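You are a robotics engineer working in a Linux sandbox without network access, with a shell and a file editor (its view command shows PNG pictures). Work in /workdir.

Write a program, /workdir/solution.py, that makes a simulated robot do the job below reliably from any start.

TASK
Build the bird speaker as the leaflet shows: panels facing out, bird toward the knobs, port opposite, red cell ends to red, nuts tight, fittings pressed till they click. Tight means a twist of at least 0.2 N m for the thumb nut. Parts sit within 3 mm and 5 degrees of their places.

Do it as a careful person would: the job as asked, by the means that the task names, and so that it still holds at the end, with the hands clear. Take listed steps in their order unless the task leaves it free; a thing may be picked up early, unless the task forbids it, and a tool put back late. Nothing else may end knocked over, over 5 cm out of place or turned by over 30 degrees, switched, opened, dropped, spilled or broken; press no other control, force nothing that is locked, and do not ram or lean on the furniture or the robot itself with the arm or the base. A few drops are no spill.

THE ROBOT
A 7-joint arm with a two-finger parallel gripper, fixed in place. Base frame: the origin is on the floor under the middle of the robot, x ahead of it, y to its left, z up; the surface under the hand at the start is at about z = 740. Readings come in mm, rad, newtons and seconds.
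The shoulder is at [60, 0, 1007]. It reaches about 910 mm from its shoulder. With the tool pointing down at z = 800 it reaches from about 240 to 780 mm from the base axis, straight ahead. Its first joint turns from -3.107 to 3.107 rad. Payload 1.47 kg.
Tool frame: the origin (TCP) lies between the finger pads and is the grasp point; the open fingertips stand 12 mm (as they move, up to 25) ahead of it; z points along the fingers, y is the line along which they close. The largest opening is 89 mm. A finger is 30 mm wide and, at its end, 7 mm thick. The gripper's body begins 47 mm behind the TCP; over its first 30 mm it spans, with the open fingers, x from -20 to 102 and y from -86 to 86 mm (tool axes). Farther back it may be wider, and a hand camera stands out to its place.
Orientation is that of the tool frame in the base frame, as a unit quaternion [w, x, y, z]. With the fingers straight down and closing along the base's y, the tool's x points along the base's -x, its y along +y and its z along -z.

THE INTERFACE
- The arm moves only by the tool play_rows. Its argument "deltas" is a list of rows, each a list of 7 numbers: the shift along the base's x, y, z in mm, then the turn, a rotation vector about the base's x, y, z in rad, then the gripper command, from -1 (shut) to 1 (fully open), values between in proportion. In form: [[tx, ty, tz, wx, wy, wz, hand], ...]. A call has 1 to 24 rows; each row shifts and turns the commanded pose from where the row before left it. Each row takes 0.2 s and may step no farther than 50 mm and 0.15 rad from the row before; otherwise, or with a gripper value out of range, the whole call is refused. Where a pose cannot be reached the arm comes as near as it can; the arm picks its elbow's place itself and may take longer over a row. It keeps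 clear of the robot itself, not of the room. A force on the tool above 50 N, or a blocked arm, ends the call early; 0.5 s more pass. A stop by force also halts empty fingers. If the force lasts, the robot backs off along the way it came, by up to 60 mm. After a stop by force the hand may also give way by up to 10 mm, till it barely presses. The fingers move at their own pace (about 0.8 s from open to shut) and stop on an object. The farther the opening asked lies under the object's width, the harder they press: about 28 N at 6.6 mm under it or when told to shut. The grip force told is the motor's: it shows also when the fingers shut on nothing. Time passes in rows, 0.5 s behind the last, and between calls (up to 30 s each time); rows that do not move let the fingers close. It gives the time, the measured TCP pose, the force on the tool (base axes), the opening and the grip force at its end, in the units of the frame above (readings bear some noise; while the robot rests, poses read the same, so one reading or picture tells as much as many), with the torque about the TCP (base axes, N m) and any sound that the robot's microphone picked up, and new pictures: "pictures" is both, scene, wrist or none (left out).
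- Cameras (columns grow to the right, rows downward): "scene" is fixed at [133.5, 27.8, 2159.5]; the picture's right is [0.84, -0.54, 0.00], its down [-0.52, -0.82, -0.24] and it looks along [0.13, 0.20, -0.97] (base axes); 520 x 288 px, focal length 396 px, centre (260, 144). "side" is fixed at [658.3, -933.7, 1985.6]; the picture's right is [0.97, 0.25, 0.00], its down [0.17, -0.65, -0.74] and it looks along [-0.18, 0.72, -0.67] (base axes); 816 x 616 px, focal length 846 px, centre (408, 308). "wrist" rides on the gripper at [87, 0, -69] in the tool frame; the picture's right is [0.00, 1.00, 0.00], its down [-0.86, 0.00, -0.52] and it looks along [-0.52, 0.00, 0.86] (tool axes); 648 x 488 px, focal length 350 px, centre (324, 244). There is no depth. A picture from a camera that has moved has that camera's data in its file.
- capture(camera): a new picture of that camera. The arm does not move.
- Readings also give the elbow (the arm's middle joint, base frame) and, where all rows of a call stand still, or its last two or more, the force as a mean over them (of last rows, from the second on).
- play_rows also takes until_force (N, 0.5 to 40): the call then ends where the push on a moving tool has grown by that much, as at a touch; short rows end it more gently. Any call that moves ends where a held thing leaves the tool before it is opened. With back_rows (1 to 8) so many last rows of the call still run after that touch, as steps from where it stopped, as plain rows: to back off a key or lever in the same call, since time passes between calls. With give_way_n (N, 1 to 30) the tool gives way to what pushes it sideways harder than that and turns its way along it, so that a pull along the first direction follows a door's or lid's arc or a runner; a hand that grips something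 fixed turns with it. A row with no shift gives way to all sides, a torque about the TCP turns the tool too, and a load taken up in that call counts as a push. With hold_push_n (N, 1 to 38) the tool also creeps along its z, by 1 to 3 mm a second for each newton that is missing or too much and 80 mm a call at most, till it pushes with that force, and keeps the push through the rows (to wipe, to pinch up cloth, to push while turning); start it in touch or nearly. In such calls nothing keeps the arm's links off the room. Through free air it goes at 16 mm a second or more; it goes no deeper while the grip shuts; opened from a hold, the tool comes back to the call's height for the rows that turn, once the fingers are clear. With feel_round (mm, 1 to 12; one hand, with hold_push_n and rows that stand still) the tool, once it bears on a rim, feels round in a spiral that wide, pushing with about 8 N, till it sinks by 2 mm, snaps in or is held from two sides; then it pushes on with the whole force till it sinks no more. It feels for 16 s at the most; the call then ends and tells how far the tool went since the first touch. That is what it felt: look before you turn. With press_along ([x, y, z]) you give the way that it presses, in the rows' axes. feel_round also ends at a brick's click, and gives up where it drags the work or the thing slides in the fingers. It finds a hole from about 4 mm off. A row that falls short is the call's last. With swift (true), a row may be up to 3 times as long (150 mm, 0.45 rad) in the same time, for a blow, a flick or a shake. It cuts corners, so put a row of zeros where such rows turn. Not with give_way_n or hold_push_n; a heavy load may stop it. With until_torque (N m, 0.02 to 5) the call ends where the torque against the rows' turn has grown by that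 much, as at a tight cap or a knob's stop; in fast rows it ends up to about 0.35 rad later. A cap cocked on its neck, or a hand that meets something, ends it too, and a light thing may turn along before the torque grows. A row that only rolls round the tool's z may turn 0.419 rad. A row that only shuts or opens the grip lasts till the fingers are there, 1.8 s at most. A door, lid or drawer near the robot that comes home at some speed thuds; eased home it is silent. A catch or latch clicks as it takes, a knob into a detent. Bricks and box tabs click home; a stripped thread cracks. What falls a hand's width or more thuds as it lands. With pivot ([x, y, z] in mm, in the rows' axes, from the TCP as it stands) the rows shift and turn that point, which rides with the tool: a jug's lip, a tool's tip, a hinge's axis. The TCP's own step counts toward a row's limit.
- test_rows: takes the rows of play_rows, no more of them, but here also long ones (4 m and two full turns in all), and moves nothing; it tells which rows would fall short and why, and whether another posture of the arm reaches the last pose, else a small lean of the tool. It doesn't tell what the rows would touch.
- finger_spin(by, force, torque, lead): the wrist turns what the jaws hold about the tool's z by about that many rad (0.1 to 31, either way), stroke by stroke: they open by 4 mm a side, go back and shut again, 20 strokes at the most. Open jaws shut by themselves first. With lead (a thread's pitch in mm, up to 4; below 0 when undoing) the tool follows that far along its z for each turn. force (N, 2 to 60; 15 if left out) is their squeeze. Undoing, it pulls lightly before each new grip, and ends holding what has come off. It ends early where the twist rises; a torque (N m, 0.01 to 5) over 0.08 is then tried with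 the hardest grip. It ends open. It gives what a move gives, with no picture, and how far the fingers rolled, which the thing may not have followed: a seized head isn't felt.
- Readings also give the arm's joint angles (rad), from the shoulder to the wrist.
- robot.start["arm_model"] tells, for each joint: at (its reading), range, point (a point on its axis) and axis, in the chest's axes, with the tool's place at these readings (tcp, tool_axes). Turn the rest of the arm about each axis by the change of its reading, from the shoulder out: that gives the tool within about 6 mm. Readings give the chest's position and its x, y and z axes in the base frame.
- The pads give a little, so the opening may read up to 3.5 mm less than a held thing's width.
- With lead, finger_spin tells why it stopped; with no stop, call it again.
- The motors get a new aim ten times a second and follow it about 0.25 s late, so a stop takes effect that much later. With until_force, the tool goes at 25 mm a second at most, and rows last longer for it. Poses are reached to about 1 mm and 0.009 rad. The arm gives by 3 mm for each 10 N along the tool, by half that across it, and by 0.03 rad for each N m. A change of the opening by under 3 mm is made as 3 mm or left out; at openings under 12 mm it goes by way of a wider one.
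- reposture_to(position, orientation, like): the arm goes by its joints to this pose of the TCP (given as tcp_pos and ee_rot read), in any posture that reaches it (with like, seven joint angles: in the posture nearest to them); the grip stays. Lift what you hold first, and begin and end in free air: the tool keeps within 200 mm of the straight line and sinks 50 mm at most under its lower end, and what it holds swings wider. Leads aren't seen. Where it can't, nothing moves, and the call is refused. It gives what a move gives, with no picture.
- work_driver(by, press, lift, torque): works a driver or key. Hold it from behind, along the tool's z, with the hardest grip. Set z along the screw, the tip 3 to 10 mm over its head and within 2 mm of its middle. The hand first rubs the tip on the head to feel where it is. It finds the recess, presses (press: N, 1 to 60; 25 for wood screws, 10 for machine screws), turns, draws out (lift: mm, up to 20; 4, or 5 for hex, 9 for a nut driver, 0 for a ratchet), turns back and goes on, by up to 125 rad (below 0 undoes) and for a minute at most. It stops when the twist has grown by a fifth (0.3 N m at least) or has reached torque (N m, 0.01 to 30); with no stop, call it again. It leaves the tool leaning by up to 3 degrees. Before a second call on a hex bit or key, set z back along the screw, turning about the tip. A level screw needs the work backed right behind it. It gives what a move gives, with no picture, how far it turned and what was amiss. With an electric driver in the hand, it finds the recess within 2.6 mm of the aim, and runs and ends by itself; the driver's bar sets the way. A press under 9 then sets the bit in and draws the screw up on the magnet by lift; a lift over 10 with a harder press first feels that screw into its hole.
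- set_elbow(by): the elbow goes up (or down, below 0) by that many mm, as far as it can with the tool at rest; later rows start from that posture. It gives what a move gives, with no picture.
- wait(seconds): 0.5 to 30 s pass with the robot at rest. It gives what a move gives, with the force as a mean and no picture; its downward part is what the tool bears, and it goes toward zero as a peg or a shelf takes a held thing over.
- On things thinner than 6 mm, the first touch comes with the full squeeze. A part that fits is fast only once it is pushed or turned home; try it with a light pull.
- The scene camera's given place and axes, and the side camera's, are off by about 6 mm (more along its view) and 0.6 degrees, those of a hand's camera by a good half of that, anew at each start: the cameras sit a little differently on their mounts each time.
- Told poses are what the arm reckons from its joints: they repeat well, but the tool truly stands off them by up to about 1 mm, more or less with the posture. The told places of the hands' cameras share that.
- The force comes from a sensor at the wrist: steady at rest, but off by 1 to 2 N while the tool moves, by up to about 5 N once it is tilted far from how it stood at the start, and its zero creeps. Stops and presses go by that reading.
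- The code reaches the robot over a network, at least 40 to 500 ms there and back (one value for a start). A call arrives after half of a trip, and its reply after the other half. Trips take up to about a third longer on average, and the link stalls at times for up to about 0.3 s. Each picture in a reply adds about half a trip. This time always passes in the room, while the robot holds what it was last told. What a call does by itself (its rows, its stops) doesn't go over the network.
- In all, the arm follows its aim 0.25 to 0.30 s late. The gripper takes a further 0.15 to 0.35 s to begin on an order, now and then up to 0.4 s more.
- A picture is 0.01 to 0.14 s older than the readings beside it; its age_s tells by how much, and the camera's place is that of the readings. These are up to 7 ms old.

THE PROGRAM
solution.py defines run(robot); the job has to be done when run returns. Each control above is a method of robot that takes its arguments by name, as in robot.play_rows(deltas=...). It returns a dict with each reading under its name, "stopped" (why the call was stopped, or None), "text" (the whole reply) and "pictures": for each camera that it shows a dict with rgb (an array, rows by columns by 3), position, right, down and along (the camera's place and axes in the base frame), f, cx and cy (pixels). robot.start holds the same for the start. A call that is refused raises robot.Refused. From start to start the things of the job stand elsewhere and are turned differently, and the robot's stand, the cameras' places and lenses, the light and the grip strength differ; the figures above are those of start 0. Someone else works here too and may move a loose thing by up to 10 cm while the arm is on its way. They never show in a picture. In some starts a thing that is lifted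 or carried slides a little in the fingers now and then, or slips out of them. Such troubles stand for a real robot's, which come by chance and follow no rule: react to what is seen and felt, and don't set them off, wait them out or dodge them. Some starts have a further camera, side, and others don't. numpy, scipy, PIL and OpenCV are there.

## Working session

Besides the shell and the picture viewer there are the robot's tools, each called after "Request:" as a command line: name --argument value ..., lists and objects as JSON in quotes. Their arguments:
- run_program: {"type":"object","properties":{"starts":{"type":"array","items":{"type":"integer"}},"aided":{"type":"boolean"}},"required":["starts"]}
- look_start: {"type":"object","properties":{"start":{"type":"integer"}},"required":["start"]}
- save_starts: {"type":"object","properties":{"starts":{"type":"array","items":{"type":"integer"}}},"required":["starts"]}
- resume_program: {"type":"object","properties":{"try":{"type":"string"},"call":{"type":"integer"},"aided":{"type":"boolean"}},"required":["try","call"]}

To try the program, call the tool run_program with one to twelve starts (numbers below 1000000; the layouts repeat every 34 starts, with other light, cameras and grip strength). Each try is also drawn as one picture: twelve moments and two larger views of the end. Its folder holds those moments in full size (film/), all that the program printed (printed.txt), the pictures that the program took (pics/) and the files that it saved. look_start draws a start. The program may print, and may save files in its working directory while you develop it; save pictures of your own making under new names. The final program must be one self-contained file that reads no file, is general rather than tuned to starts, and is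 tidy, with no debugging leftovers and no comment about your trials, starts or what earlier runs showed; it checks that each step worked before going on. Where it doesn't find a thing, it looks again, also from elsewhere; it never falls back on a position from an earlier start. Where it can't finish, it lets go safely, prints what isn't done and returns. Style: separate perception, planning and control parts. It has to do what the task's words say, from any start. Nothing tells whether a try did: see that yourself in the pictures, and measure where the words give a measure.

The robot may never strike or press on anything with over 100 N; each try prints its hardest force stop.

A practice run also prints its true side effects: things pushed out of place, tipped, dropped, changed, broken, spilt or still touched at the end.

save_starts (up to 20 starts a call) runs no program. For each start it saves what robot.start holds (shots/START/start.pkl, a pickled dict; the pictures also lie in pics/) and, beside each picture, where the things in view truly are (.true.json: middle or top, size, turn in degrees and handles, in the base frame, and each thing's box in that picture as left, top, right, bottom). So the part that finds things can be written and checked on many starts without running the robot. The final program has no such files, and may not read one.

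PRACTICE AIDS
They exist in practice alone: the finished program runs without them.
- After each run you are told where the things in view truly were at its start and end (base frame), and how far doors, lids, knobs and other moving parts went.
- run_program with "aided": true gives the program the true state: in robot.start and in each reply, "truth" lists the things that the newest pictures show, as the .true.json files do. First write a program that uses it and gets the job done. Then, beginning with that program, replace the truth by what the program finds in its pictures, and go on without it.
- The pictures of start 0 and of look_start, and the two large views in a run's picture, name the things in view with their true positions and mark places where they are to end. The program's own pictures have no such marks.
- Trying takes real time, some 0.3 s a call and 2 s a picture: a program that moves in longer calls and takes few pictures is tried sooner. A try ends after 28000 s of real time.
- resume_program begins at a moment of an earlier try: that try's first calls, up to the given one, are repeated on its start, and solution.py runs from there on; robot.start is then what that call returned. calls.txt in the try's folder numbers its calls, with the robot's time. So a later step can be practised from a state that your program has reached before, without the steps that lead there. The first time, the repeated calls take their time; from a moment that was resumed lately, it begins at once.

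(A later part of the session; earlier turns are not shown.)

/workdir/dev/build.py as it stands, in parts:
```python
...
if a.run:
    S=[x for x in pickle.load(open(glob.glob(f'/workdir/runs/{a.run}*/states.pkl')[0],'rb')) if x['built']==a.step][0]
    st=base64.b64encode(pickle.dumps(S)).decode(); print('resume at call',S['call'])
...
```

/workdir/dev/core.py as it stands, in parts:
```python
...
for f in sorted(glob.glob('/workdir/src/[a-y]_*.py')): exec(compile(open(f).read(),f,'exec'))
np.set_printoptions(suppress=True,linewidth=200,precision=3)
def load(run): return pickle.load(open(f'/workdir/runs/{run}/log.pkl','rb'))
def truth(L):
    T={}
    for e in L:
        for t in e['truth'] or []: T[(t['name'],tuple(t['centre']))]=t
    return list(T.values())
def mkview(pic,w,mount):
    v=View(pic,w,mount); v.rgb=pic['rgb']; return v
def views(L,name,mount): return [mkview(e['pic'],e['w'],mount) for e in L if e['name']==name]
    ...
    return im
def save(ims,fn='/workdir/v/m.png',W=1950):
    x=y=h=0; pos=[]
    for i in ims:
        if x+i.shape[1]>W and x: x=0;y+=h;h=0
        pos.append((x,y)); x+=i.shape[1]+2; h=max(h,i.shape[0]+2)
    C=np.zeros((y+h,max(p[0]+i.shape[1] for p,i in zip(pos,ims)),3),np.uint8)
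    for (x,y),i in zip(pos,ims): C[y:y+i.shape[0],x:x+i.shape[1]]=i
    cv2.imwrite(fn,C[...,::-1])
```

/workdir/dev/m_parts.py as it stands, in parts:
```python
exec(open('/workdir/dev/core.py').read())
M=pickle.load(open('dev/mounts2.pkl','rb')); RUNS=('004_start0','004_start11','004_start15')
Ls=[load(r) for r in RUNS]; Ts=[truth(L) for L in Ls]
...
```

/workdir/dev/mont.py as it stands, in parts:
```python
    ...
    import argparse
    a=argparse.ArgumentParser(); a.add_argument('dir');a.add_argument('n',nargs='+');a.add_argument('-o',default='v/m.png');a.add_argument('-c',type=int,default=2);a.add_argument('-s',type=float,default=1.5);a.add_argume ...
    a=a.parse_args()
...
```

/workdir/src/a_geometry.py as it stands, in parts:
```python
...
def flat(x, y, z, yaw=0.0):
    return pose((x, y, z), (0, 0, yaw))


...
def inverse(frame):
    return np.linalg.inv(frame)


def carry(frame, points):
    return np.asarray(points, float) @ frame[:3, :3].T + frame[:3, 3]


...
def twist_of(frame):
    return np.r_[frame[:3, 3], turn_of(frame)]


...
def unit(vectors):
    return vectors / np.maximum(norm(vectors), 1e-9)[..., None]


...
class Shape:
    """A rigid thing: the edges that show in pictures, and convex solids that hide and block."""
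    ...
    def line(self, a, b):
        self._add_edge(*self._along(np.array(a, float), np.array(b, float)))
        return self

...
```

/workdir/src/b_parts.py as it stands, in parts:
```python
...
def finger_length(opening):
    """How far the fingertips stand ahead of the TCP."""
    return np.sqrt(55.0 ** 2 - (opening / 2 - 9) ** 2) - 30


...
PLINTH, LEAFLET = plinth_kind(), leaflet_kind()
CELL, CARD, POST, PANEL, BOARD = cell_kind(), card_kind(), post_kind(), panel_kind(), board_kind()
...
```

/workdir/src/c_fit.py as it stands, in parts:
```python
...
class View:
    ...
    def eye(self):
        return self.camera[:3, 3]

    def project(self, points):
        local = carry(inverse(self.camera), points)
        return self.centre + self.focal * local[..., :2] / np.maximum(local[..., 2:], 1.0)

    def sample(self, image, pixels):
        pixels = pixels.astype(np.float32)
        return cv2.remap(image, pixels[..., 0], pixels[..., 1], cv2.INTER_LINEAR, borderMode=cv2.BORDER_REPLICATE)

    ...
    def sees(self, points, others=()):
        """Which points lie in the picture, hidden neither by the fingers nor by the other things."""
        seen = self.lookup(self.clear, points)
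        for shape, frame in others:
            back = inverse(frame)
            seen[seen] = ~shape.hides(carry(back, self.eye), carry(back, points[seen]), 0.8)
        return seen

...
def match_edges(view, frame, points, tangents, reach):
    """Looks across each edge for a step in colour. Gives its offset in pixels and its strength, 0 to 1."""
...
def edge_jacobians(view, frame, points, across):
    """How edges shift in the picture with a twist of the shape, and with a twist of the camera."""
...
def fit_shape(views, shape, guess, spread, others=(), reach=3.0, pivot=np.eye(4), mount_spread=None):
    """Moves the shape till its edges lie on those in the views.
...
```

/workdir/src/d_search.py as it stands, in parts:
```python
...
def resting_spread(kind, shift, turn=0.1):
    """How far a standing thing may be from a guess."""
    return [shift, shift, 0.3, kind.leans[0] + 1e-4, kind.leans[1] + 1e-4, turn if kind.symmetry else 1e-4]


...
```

```bash
cd /workdir; cut -c1-700 runs/007*/replies.txt | sed -n '35,38p;85p' ; grep -o -i "sound[^|]*\|heard[^|]*" runs/007*/replies.txt | sort | uniq -c; ls runs/007*/*.jpg | head -50 | xargs -n1 basename | tr '\n' ' '; cat > dev/ov.py <<'E'
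import sys,glob,cv2,numpy as np,argparse
a=argparse.ArgumentParser(); a.add_argument('run'); a.add_argument('n',nargs='+',type=int); a.add_argument('-s',type=float,default=.75); a.add_argument('--crop',type=int,nargs=4); a.add_argument('-r',action='store_true'); a.add_argument('-g',type=float,default=1); a=a.parse_args()
d=glob.glob(f'/workdir/runs/{a.run}*')[0]; ims=[]
for n in a.n:
    if a.r: im=cv2.resize(cv2.imread(sorted(glob.glob(f'{d}/pics/{n:03d}_wrist.png'))[-1]),None,fx=2,fy=2,interpolation=cv2.INTER_CUBIC)
    else: im=cv2.imread(sorted(glob.glob(f'{d}/o_{n:04d}_*'))[-1])
    if a.crop: x0,y0,x1,y1=[2*c for c in a.crop]; im=im[y0:y1,x0:x1]
    im=cv2.resize(im,None,fx=a.s,fy=a.s,interpolation=cv2.INTER_AREA if a.s<1 else cv2.INTER_CUBIC); im=(255*(im/255.)**(1/a.g)).astype(np.uint8); cv2.putText(im,str(n),(3,14),0,.5,(255,255,0)); ims.append(im)
c=max(1,min(len(ims),1960//ims[0].shape[1])); ims+=[ims[0]*0]*(-len(ims)%c)
cv2.imwrite('/workdir/v/m.png',np.vstack([np.hstack(ims[i:i+c]) for i in range(0,len(ims),c)]))
E
python3 dev/ov.py 007 24 40 64 77 109 126 -s .75 --crop 110 60 540 400
```

```text
35 play_rows {'until_force': 6.0} 5 rows [ -0.23   1.23 -20.26   0.     0.     0.  ] hand -1.00 -> t: 84.4 | tcp_pos: [336.4, 335.7, 801.0] | ee_rot: [0.003, 0.143, 0.99, -0.001] | force: [1.1, 1.0, -2.8] | moment: [-0.01, 0.0, 0.02] | width: 18.0 | grip_force: 28.0 | joint angles: [1.267, 0.183, -0.377, 2.372, 0.106, 0.599, -2.047] | elbow: [109.0, 91.1, 1286.0] | joints allow a turn about the tool's z of: [5.585, -1.047] | chest position: [0.0, 0.1, 1006.9] | chest axes: [[1.0, 0.0, 0.0], [0.0, 1.0, 0.0], [0.0, 0.0, 1.0]] | stopped in row 5: the force on the tool changed by as much as was asked; the commanded pose now lies on the row's line, as far along as the tool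 got [('speaker p', 351.
36 play_rows {'until_force': 10.0} 2 rows [-0.01 -0.1  -9.81  0.    0.   -0.  ] hand -1.00 -> t: 85.8 | tcp_pos: [336.3, 335.8, 797.2] | ee_rot: [0.003, 0.147, 0.989, 0.0] | force: [0.0, -0.6, -1.0] | moment: [-0.01, 0.02, 0.01] | width: 18.0 | grip_force: 28.1 | joint angles: [1.26, 0.194, -0.37, 2.374, 0.115, 0.588, -2.047] | elbow: [110.1, 94.2, 1285.0] | joints allow a turn about the tool's z of: [5.585, -1.047] | chest position: [0.0, 0.1, 1006.9] | chest axes: [[1.0, 0.0, 0.0], [0.0, 1.0, 0.0], [0.0, 0.0, 1.0]] | heard: snap | stopped in row 2: the force on the tool changed by as much as was asked; the commanded pose now lies on the row's line, as far along as the tool got [('speaker p
37 play_rows {'until_force': 10.0} 2 rows [ 0.09 -0.2  -6.01 -0.    0.    0.  ] hand -1.00 -> t: 87.0 | tcp_pos: [336.6, 336.0, 796.5] | ee_rot: [0.001, 0.144, 0.99, 0.0] | force: [-0.4, -0.6, 0.6] | moment: [0.02, 0.2, -0.06] | width: 18.0 | grip_force: 27.8 | joint angles: [1.253, 0.195, -0.365, 2.372, 0.122, 0.59, -2.059] | elbow: [111.0, 94.1, 1285.0] | joints allow a turn about the tool's z of: [5.585, -1.047] | chest position: [0.0, 0.1, 1006.9] | chest axes: [[1.0, 0.0, 0.0], [0.0, 1.0, 0.0], [0.0, 0.0, 1.0]] | stopped in row 2: the force on the tool changed by as much as was asked; the commanded pose now lies on the row's line, as far along as the tool got [('speaker p', 351.0, 387.0
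38 play_rows {'until_force': 10.0} 2 rows [-0.21 -0.4  -5.31 -0.   -0.   -0.  ] hand -1.00 -> t: 88.4 | tcp_pos: [336.5, 336.0, 796.6] | ee_rot: [0.003, 0.144, 0.99, -0.001] | force: [-0.1, -0.5, 1.2] | moment: [0.05, 0.3, 0.05] | width: 18.0 | grip_force: 27.8 | joint angles: [1.253, 0.195, -0.363, 2.372, 0.113, 0.59, -2.051] | elbow: [110.0, 93.9, 1285.0] | joints allow a turn about the tool's z of: [5.585, -1.047] | chest position: [0.0, 0.1, 1006.9] | chest axes: [[1.0, 0.0, 0.0], [0.0, 1.0, 0.0], [0.0, 0.0, 1.0]] | stopped in row 2: the force on the tool changed by as much as was asked; the commanded pose now lies on the row's line, as far along as the tool got [('speaker p', 351.0, 387
85 play_rows {'until_force': 6.0} 3 rows [  1.38  -0.03 -14.69   0.    -0.     0.  ] hand -1.00 -> t: 175.0 | tcp_pos: [354.7, 395.9, 838.3] | ee_rot: [0.001, 0.145, 0.989, -0.002] | force: [0.1, -0.1, 0.8] | moment: [-0.02, 0.01, 0.01] | width: 1.6 | grip_force: 24.0 | joint angles: [0.902, 0.253, 0.031, 2.119, -0.019, 0.771, -1.904] | elbow: [135.9, 99.1, 1277.0] | joints allow a turn about the tool's z of: [5.411, -1.222] | chest position: [0.0, 0.1, 1006.9] | chest axes: [[1.0, 0.0, 0.0], [0.0, 1.0, 0.0], [0.0, 0.0, 1.0]] | stopped in row 3: the force on the tool changed by as much as was asked; the commanded pose now lies on the row's line, as far along as the tool got [('speaker p', 35
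      2 heard: snap 
o_0004_001_survey.jpg o_0005_002_survey.jpg o_0006_003_survey.jpg o_0011_004_spot.jpg o_0023_005_sight.jpg o_0024_006_sight.jpg o_0040_007_seated.jpg o_0042_008_spot.jpg o_0053_009_sight.jpg o_0054_010_sight.jpg o_0062_011_seated.jpg o_0064_012_spot.jpg o_0065_013_spot.jpg o_0066_014_spot.jpg o_0076_015_sight.jpg o_0077_016_sight.jpg o_0090_017_seated.jpg o_0092_018_spot.jpg o_0101_019_sight.jpg o_0102_020_sight.jpg o_0108_021_seated.jpg o_0109_022_spot.jpg o_0118_023_sight.jpg o_0119_024_sight.jpg o_0125_025_seated.jpg o_0126_026_spot.jpg o_0128_027_spot.jpg o_0130_028_spot.jpg o_0145_029_sight.jpg o_0146_030_sight.jpg o_0157_031_seated.jpg o_0158_032_spot.jpg o_0159_033_spot.jpg o_0160_034_spot.jpg o_0173_035_sight.jpg o_0174_036_sight.jpg o_0181_037_seated.jpg 
```

View /workdir/v/m.png

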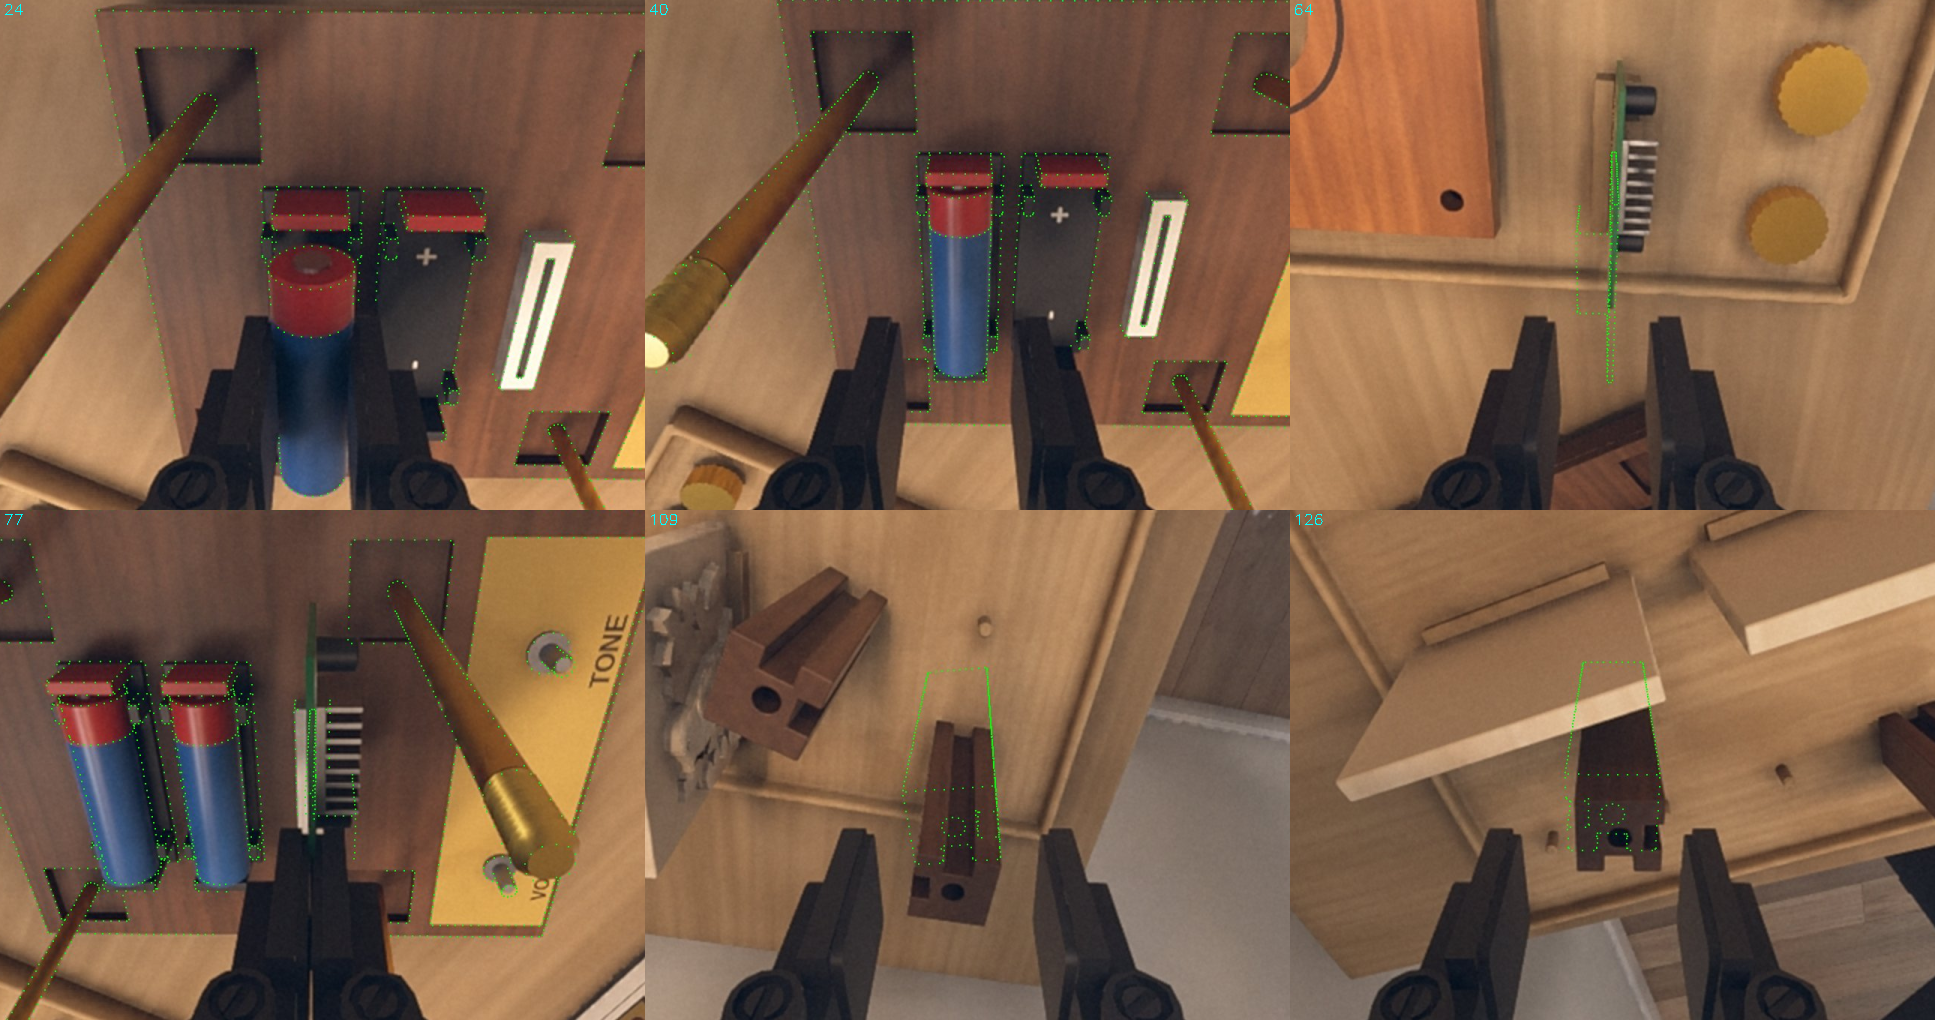

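```bash
cd /workdir; python3 dev/ov.py 007 4 5 6 -s .75 --crop 0 0 648 400
```

```text
(no output)
```

View /workdir/v/m.png

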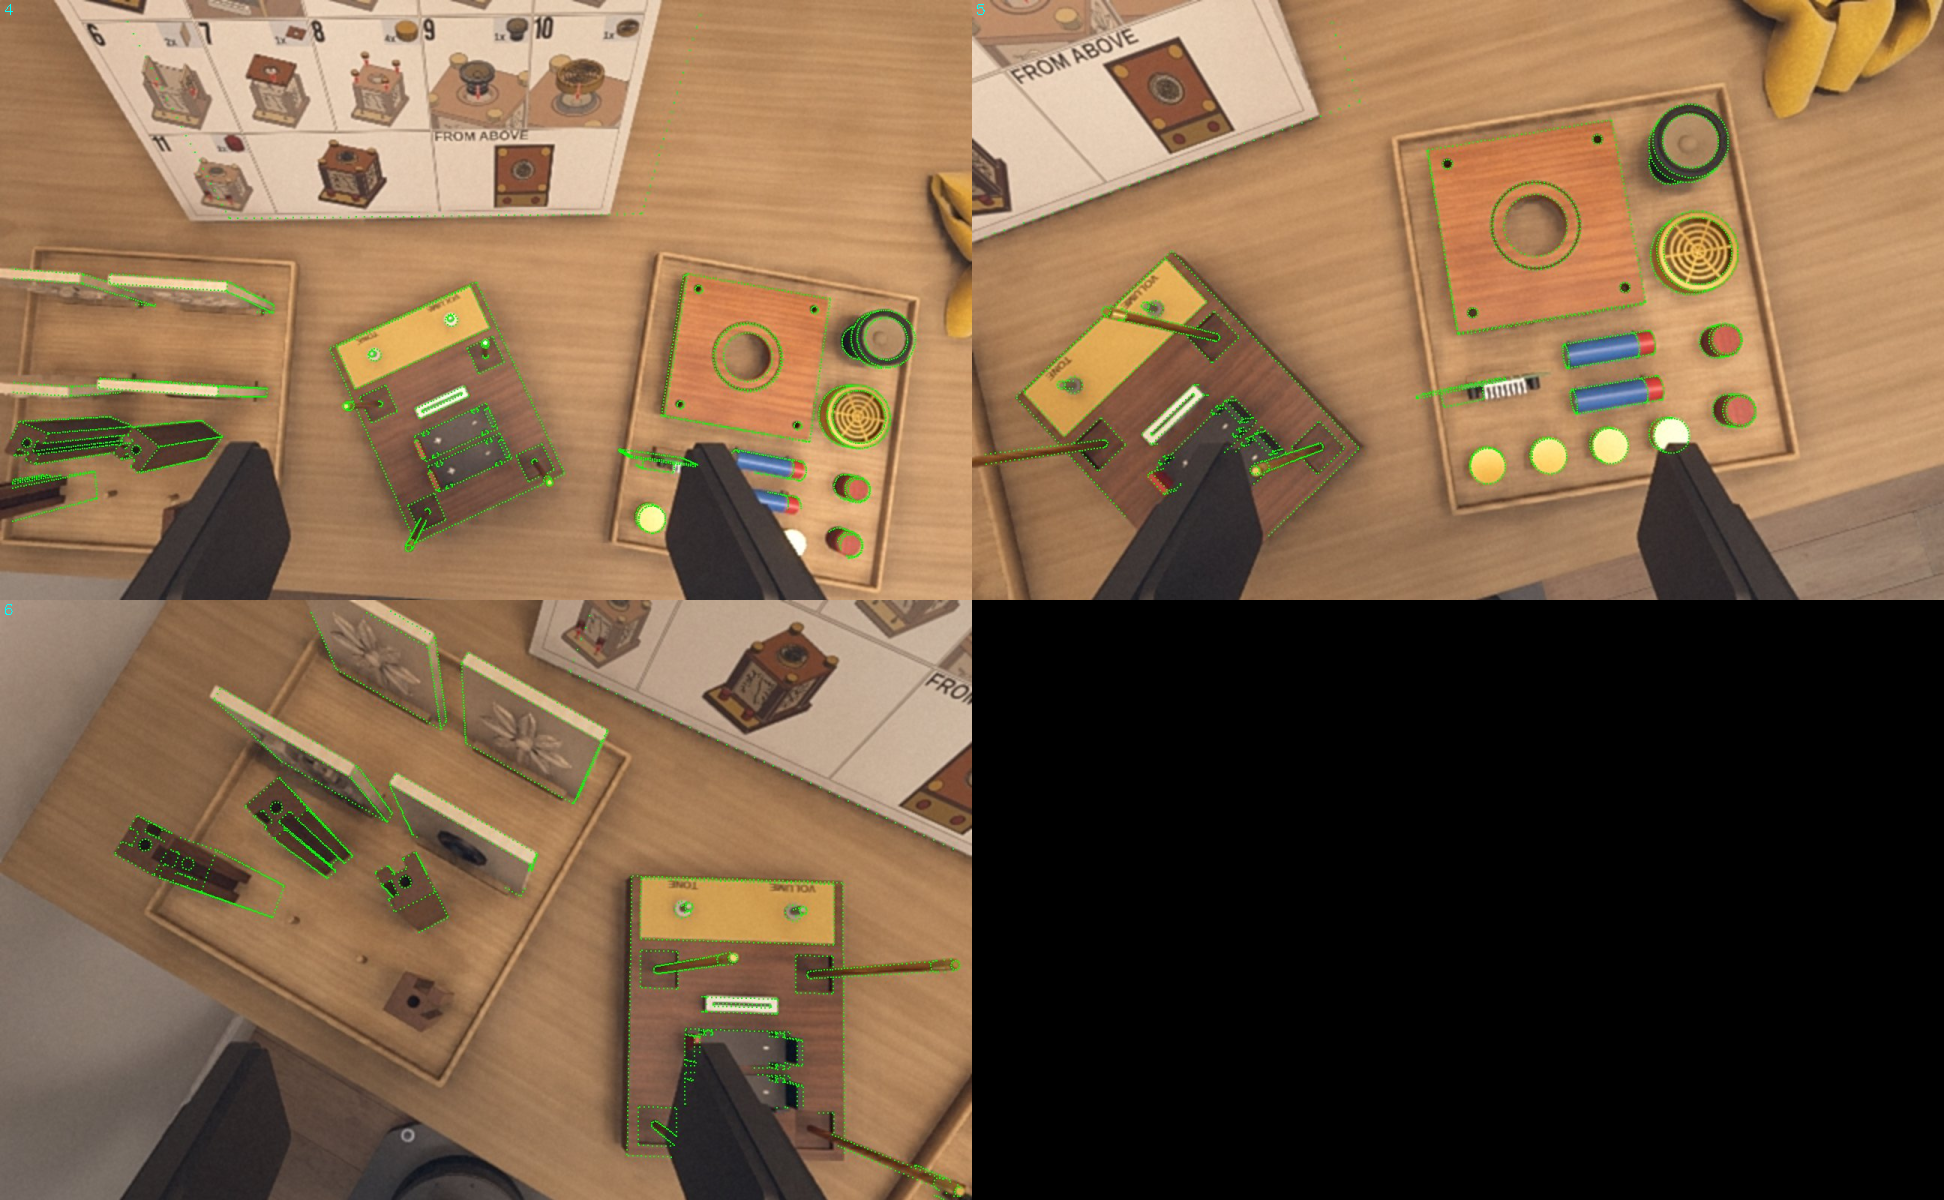

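```bash
cd /workdir; cat > /tmp/t.py <<'E'
exec(open('/workdir/dev/core.py').read())
L=load('004_start11'); ims=[]
for i in (20,):
    im=L[i]['pic']['rgb']; im=(255*(im/255.)**.55).astype(np.uint8)
    ims.append(cv2.resize(im[295:488,60:230],None,fx=4,fy=4,interpolation=cv2.INTER_CUBIC))
im=cv2.imread('runs/007_start0/pics/064_wrist.png')[...,::-1]; im=(255*(im/255.)**.55).astype(np.uint8)
ims.append(cv2.resize(im[80:400,240:410],None,fx=3,fy=3,interpolation=cv2.INTER_CUBIC))
im=cv2.imread('runs/007_start0/pics/090_wrist.png')[...,::-1]; im=(255*(im/255.)**.7).astype(np.uint8)
ims.append(cv2.resize(im[80:340,240:420],None,fx=3.5,fy=3.5,interpolation=cv2.INTER_CUBIC))
save(ims)
E
python3 /tmp/t.py
```

```text
[ WARN:0@0.332] global loadsave.cpp:275 findDecoder imread_('runs/007_start0/pics/064_wrist.png'): can't open/read file: check file path/integrity
Traceback (most recent call last):
  File "/tmp/t.py", line 6, in <module>
    im=cv2.imread('runs/007_start0/pics/064_wrist.png')[...,::-1]; im=(255*(im/255.)**.55).astype(np.uint8)
       ~~~~~~~~~~~~~~~~~~~~~~~~~~~~~~~~~~~~~~~~~~~~~~~~^^^^^^^^^^
TypeError: 'NoneType' object is not subscriptable
```

View /workdir/v/m.png

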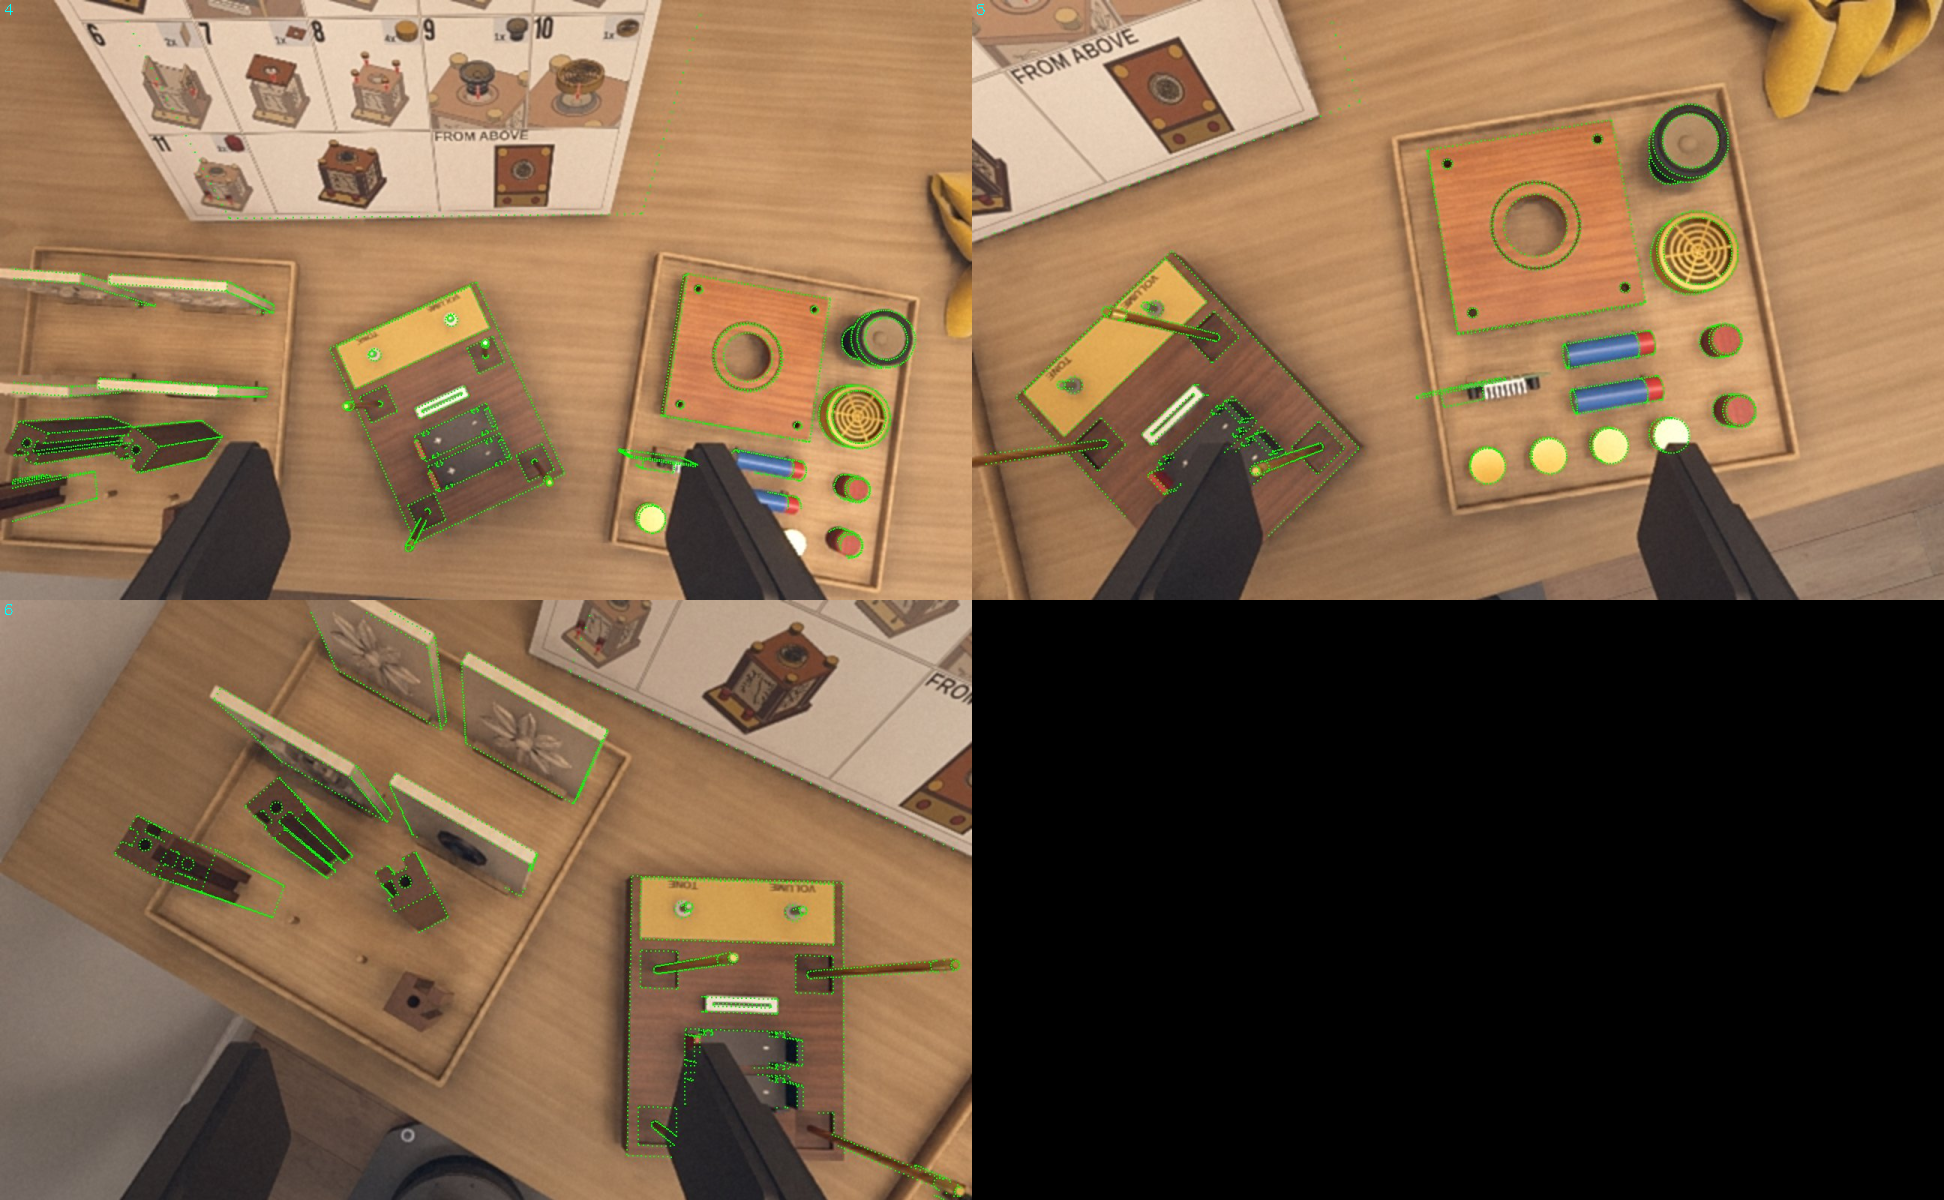

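```bash
cd /workdir; ls runs/007_start0/pics | grep png | head -20 | tr '\n' ' '; ls runs/007_start0/pics | wc -l; python3 -c "
import pickle; print(list(pickle.load(open('runs/007_start0/widths.pkl','rb')))[:20])"; head -12 runs/007_start0/calls.txt; df -h /workdir | tail -1; du -sh runs/007_start0
```

```text
000_scene.png 000_side.png 000_wrist.png 005_wrist.png 006_wrist.png 008_wrist.png 009_wrist.png 011_wrist.png 012_wrist.png 014_wrist.png 015_wrist.png 031_wrist.png 032_wrist.png 052_wrist.png 055_wrist.png 069_wrist.png 070_wrist.png 080_wrist.png 083_wrist.png 084_wrist.png 88
[4, 5, 6, 7, 8, 9, 10, 11, 23, 24, 40, 42, 53, 54, 62, 64, 65, 66, 76, 77]
1 1.6 s play_rows
2 6.4 s play_rows
3 7.7 s reposture_to
4 9.7 s play_rows
5 12.1 s play_rows
6 14.7 s play_rows
7 21.1 s play_rows
8 24.6 s play_rows
9 28.3 s play_rows
10 31.6 s play_rows
11 49.8 s play_rows
12 51.1 s play_rows
/dev/vda        252G  1.9G   80G   3% /
29M	runs/007_start0
```

```bash
cd /workdir; cat >> dev/core.py <<'E'
import json
class Run:
    def __init__(s,name):
        s.d=sorted(glob.glob(f'/workdir/runs/{name}*'))[0]; s.w=pickle.load(open(s.d+'/widths.pkl','rb'))
        fs=sorted(glob.glob(s.d+'/pics/*_wrist.png'),key=lambda f:int(f.split('/')[-1].split('_')[0]))
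        s.f=dict(zip(s.w,fs[len(fs)-len(s.w):]))
        try: s.states=pickle.load(open(s.d+'/states.pkl','rb')); s.mount=s.states[0]['mount'].copy()
        except Exception: s.states=[]; s.mount=np.eye(4)
        s.truth=[]
        for l in open(s.d+'/replies.txt'):
            if "[('" in l: s.truth.append((int(l.split()[0]),eval(l[l.index("[('"):])))
    def view(s,n):
        p=json.load(open(s.f[n][:-3]+'json')); p['rgb']=cv2.imread(s.f[n])[...,::-1].copy(); v=mkview(p,s.w[n],s.mount); v.call=n; return v
def gam(im,g=.6): return (255*(im/255.)**g).astype(np.uint8)
def zoom(im,s): return cv2.resize(im,None,fx=s,fy=s,interpolation=cv2.INTER_CUBIC)
E
python3 - <<'E'
s=open('/workdir/dev/ov.py').read()
s=s.replace("cv2.imread(sorted(glob.glob(f'{d}/pics/{n:03d}_wrist.png'))[-1])","cv2.imread(F[n])").replace("ims=[]\n","ims=[]\nimport pickle; w=pickle.load(open(d+'/widths.pkl','rb')); fs=sorted(glob.glob(d+'/pics/*_wrist.png'),key=lambda f:int(f.split('/')[-1].split('_')[0])); F=dict(zip(w,fs[len(fs)-len(w):]))\n",1)
s=s.replace("d=glob.glob(f'/workdir/runs/{a.run}*')[0]","import os; os.system('rm -f /workdir/v/m.png'); d=sorted(glob.glob(f'/workdir/runs/{a.run}*'))[0]")
open('/workdir/dev/ov.py','w').write(s)
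s=open('/workdir/dev/core.py').read()
s=s.replace("np.set_printoptions","import os; os.system('rm -f /workdir/v/m.png')\nnp.set_printoptions",1)
open('/workdir/dev/core.py','w').write(s)
E
cat > /tmp/t.py <<'E'
exec(open('/workdir/dev/core.py').read())
L=load('004_start11'); R=Run('007')
save([zoom(gam(L[20]['pic']['rgb'])[295:488,90:230],3.5),zoom(gam(R.view(64).rgb)[80:380,260:400],2.5),zoom(gam(R.view(90).rgb)[60:340,240:420],2.5)])
E
python3 /tmp/t.py
```

```text
(no output)
```

View /workdir/v/m.png

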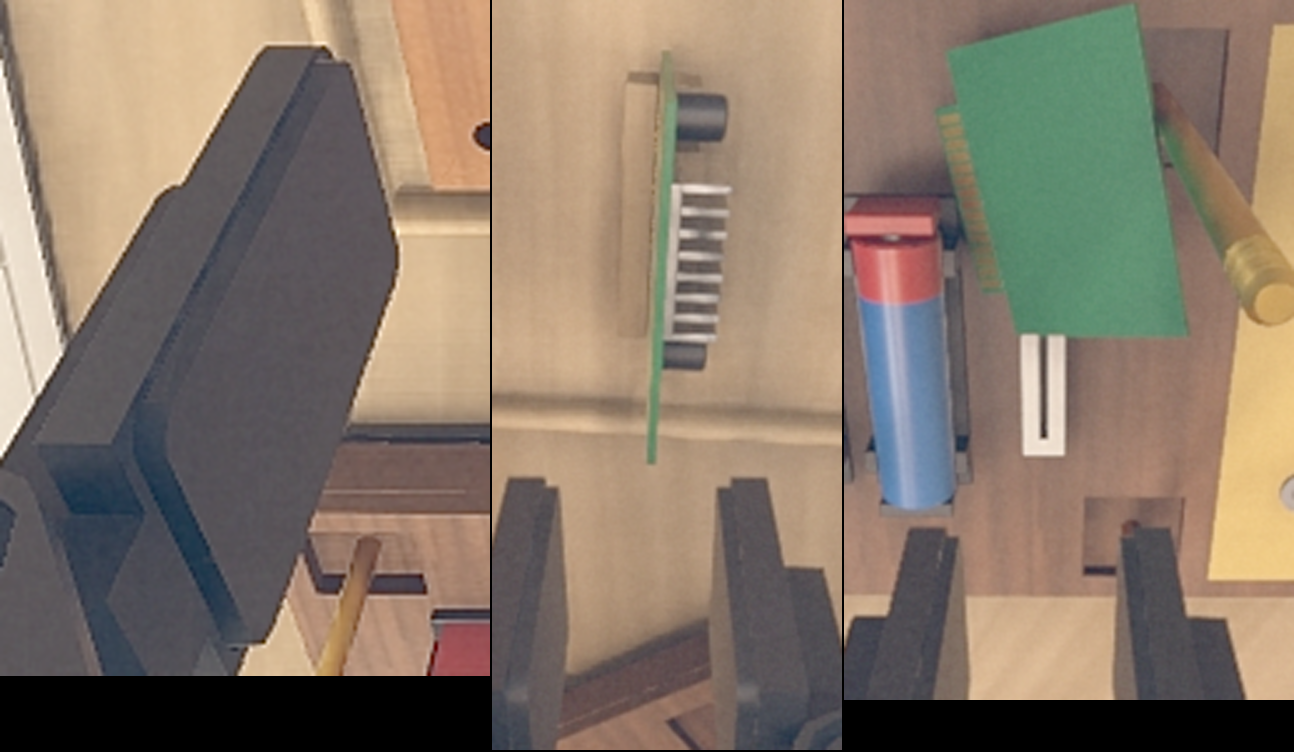

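```bash
cd /workdir; cat > /tmp/t.py <<'E'
exec(open('/workdir/dev/core.py').read())
M=pickle.load(open('dev/mounts2.pkl','rb')); RUNS=('004_start0','004_start11','004_start15')
def tips(w,d):
    s=Shape(1.5); t=finger_length(w)
    for k in (-1,1):
        y=w/2
        s.line((-10,k*(y+d[0]),t+d[1]),(10,k*(y+d[0]),t+d[1]))
        s.line((d[2],k*(y+d[0]),t-24),(d[2],k*(y+d[0]),t-5))
        s.line((d[3],k*(y+d[4]),t-13),(d[3],k*(y+d[4]),t-3))
        s.line((d[5],k*(y+2.3),t-1),(d[5],k*(y+7),t-1))
    return s
d=np.array([0,-1,-14.5,15.5,7,14.5]); d0=d.copy()
sets=[]
for r,(m,fr) in zip(RUNS,M):
    m=m.copy(); L=load(r); V=views(L,'plinth',m); fr=fr.copy(); fr[2,3]=740
    f=fit_shape(V,PLINTH.shape,fr,[5,5,1e-4,1e-5,1e-5,.03],reach=1.5,mount_spread=[4,4,4,.015,.015,.015]); print(twist_of(m),f.support)
    sets.append(V+views(L,'fit',m))
for sc in (4,3,2,1.5,1,1,1):
    H=np.diag(1/np.square([.3,1,1,.3,1,1]))*20; g=-H@(d-d0); res=[]
    for V in sets:
        rr=[]
        for v in V:
            s=tips(v.opening,d); off,st,ac=match_edges(v,v.tool,s.points,s.tangents,sc); Jp,_=edge_jacobians(v,v.tool,s.points,ac)
            J=np.array([((tips(v.opening,d+1e-4*e).points-s.points)*Jp[:,:3]).sum(1)/1e-4 for e in np.eye(6)]).T
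            w=st/(1+(off/sc)**2)**2; H+=J.T@(J*w[:,None]); g+=J.T@(w*off); rr.append(off)
        res.append(np.median(rr,0))
    d=d+np.linalg.solve(H,g)
print(d)
for r in res: print(r.round(1))
E
python3 /tmp/t.py
```

```text
[ 3.239  3.421 -3.886  0.001 -0.006  0.004] 0.7177589802820993
[-1.296 -1.518 -5.445 -0.005 -0.    -0.002] 0.8318983111651259
[-0.161 -1.875  2.676 -0.003  0.001 -0.009] 0.7539483286508811
[  0.194  -1.198 -14.595  15.443   7.48   14.927]
[-1.5 -1.5 -1.6 -1.6 -1.6 -1.6 -1.7 -1.8 -1.8 -1.9 -2.  -2.  -2.1 -0.2 -0.1 -0.2 -0.1 -0.1 -0.1 -0.1 -0.2 -0.1 -0.2 -0.2 -0.1 -0.1 -0.6 -0.6 -0.6 -0.6 -0.6 -0.6 -0.6 -1.5 -1.6 -1.5 -0.3 -0.2 -0.3
 -0.4 -0.4 -0.4 -0.4 -0.5 -0.5 -0.5 -0.5 -0.6 -0.6 -0.9 -0.9 -0.9 -0.8 -0.9 -0.9 -0.7 -0.8 -0.8 -0.7 -0.8 -0.8 -0.8 -0.6 -0.5 -0.5 -0.5 -0.5 -0.4 -0.4  0.1  0.1  0.1]
[-0.3 -0.3 -0.3 -0.4 -0.4 -0.4 -0.4 -0.4 -0.4 -0.4 -0.4 -0.4 -0.5 -0.2 -0.1 -0.1 -0.2 -0.2 -0.1 -0.2 -0.1 -0.3 -0.3 -0.1 -0.1 -0.2 -0.1 -0.1 -0.1 -0.  -0.  -0.  -0.1 -0.1 -0.1 -0.1 -0.5 -0.4 -0.4
 -0.4 -0.4 -0.4 -0.4 -0.4 -0.4 -0.4 -0.4 -0.4 -0.3 -0.6 -0.5 -0.5 -0.5 -0.5 -0.5 -0.6 -0.5 -0.6 -0.5 -0.5 -0.6 -0.5 -0.6 -0.5 -0.6 -0.6 -0.5 -0.6 -0.5 -0.2 -0.1 -0.1]
[ 0.7  0.6  0.7  0.7  0.7  0.7  0.7  0.7  0.8  0.8  0.8  0.8  0.9 -0.1 -0.1 -0.  -0.1 -0.1 -0.  -0.  -0.1 -0.  -0.  -0.  -0.   0.   0.1  0.1  0.   0.1  0.1  0.2  0.   1.6  1.6  1.7  0.5  0.6  0.6
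  0.6  0.7  0.8  0.8  0.8  0.9  0.9  0.9  0.9  0.9  0.3  0.4  0.2  0.3  0.3  0.2  0.4  0.3  0.3  0.2  0.3  0.2  0.3  0.8  0.8  0.8  0.9  0.8  0.8  0.7 -0.1 -0.1 -0. ]
```

```bash
cd /workdir; cat > /tmp/t.py <<'E'
exec(open('/workdir/dev/core.py').read())
M=pickle.load(open('dev/mounts2.pkl','rb')); RUNS=('004_start0','004_start11','004_start15')
L=load(RUNS[1]); V=views(L,'fit',M[1][0])
f=fit_shape(V,CARD.shape,flat(429,234,746,np.radians(-36)),resting_spread(CARD,3)).frame
ims=[]
def face(v,f,xs,zs,y,s):
    x,z=np.meshgrid(np.arange(*xs,1/s),np.arange(zs[1],zs[0],-1/s)); P=np.dstack([x,0*x+y,z]); return v.sample(v.rgb,v.project(carry(f,P)))
c=sorted(V,key=lambda v:unit(carry(inverse(f),v.eye)-(0,0,30))[1]+(0 if v.sees(carry(f,CARD.shape.skin)).all() else 9))
for v in c[:3]:
    print(carry(inverse(f),v.eye))
    im=gam(face(v,f,(-35,35),(-5,55),-10,8),.7)
    im[::80]=im[::80]//2; im[:,40::80]=im[:,40::80]//2; ims.append(im)
R=Run('007'); f=flat(489,203,746,np.radians(-52))
save(ims)
E
python3 /tmp/t.py
```

```text
[  79.476 -128.472  148.966]
[ 139.959 -153.193  149.575]
[164.55  -34.496 176.628]
```

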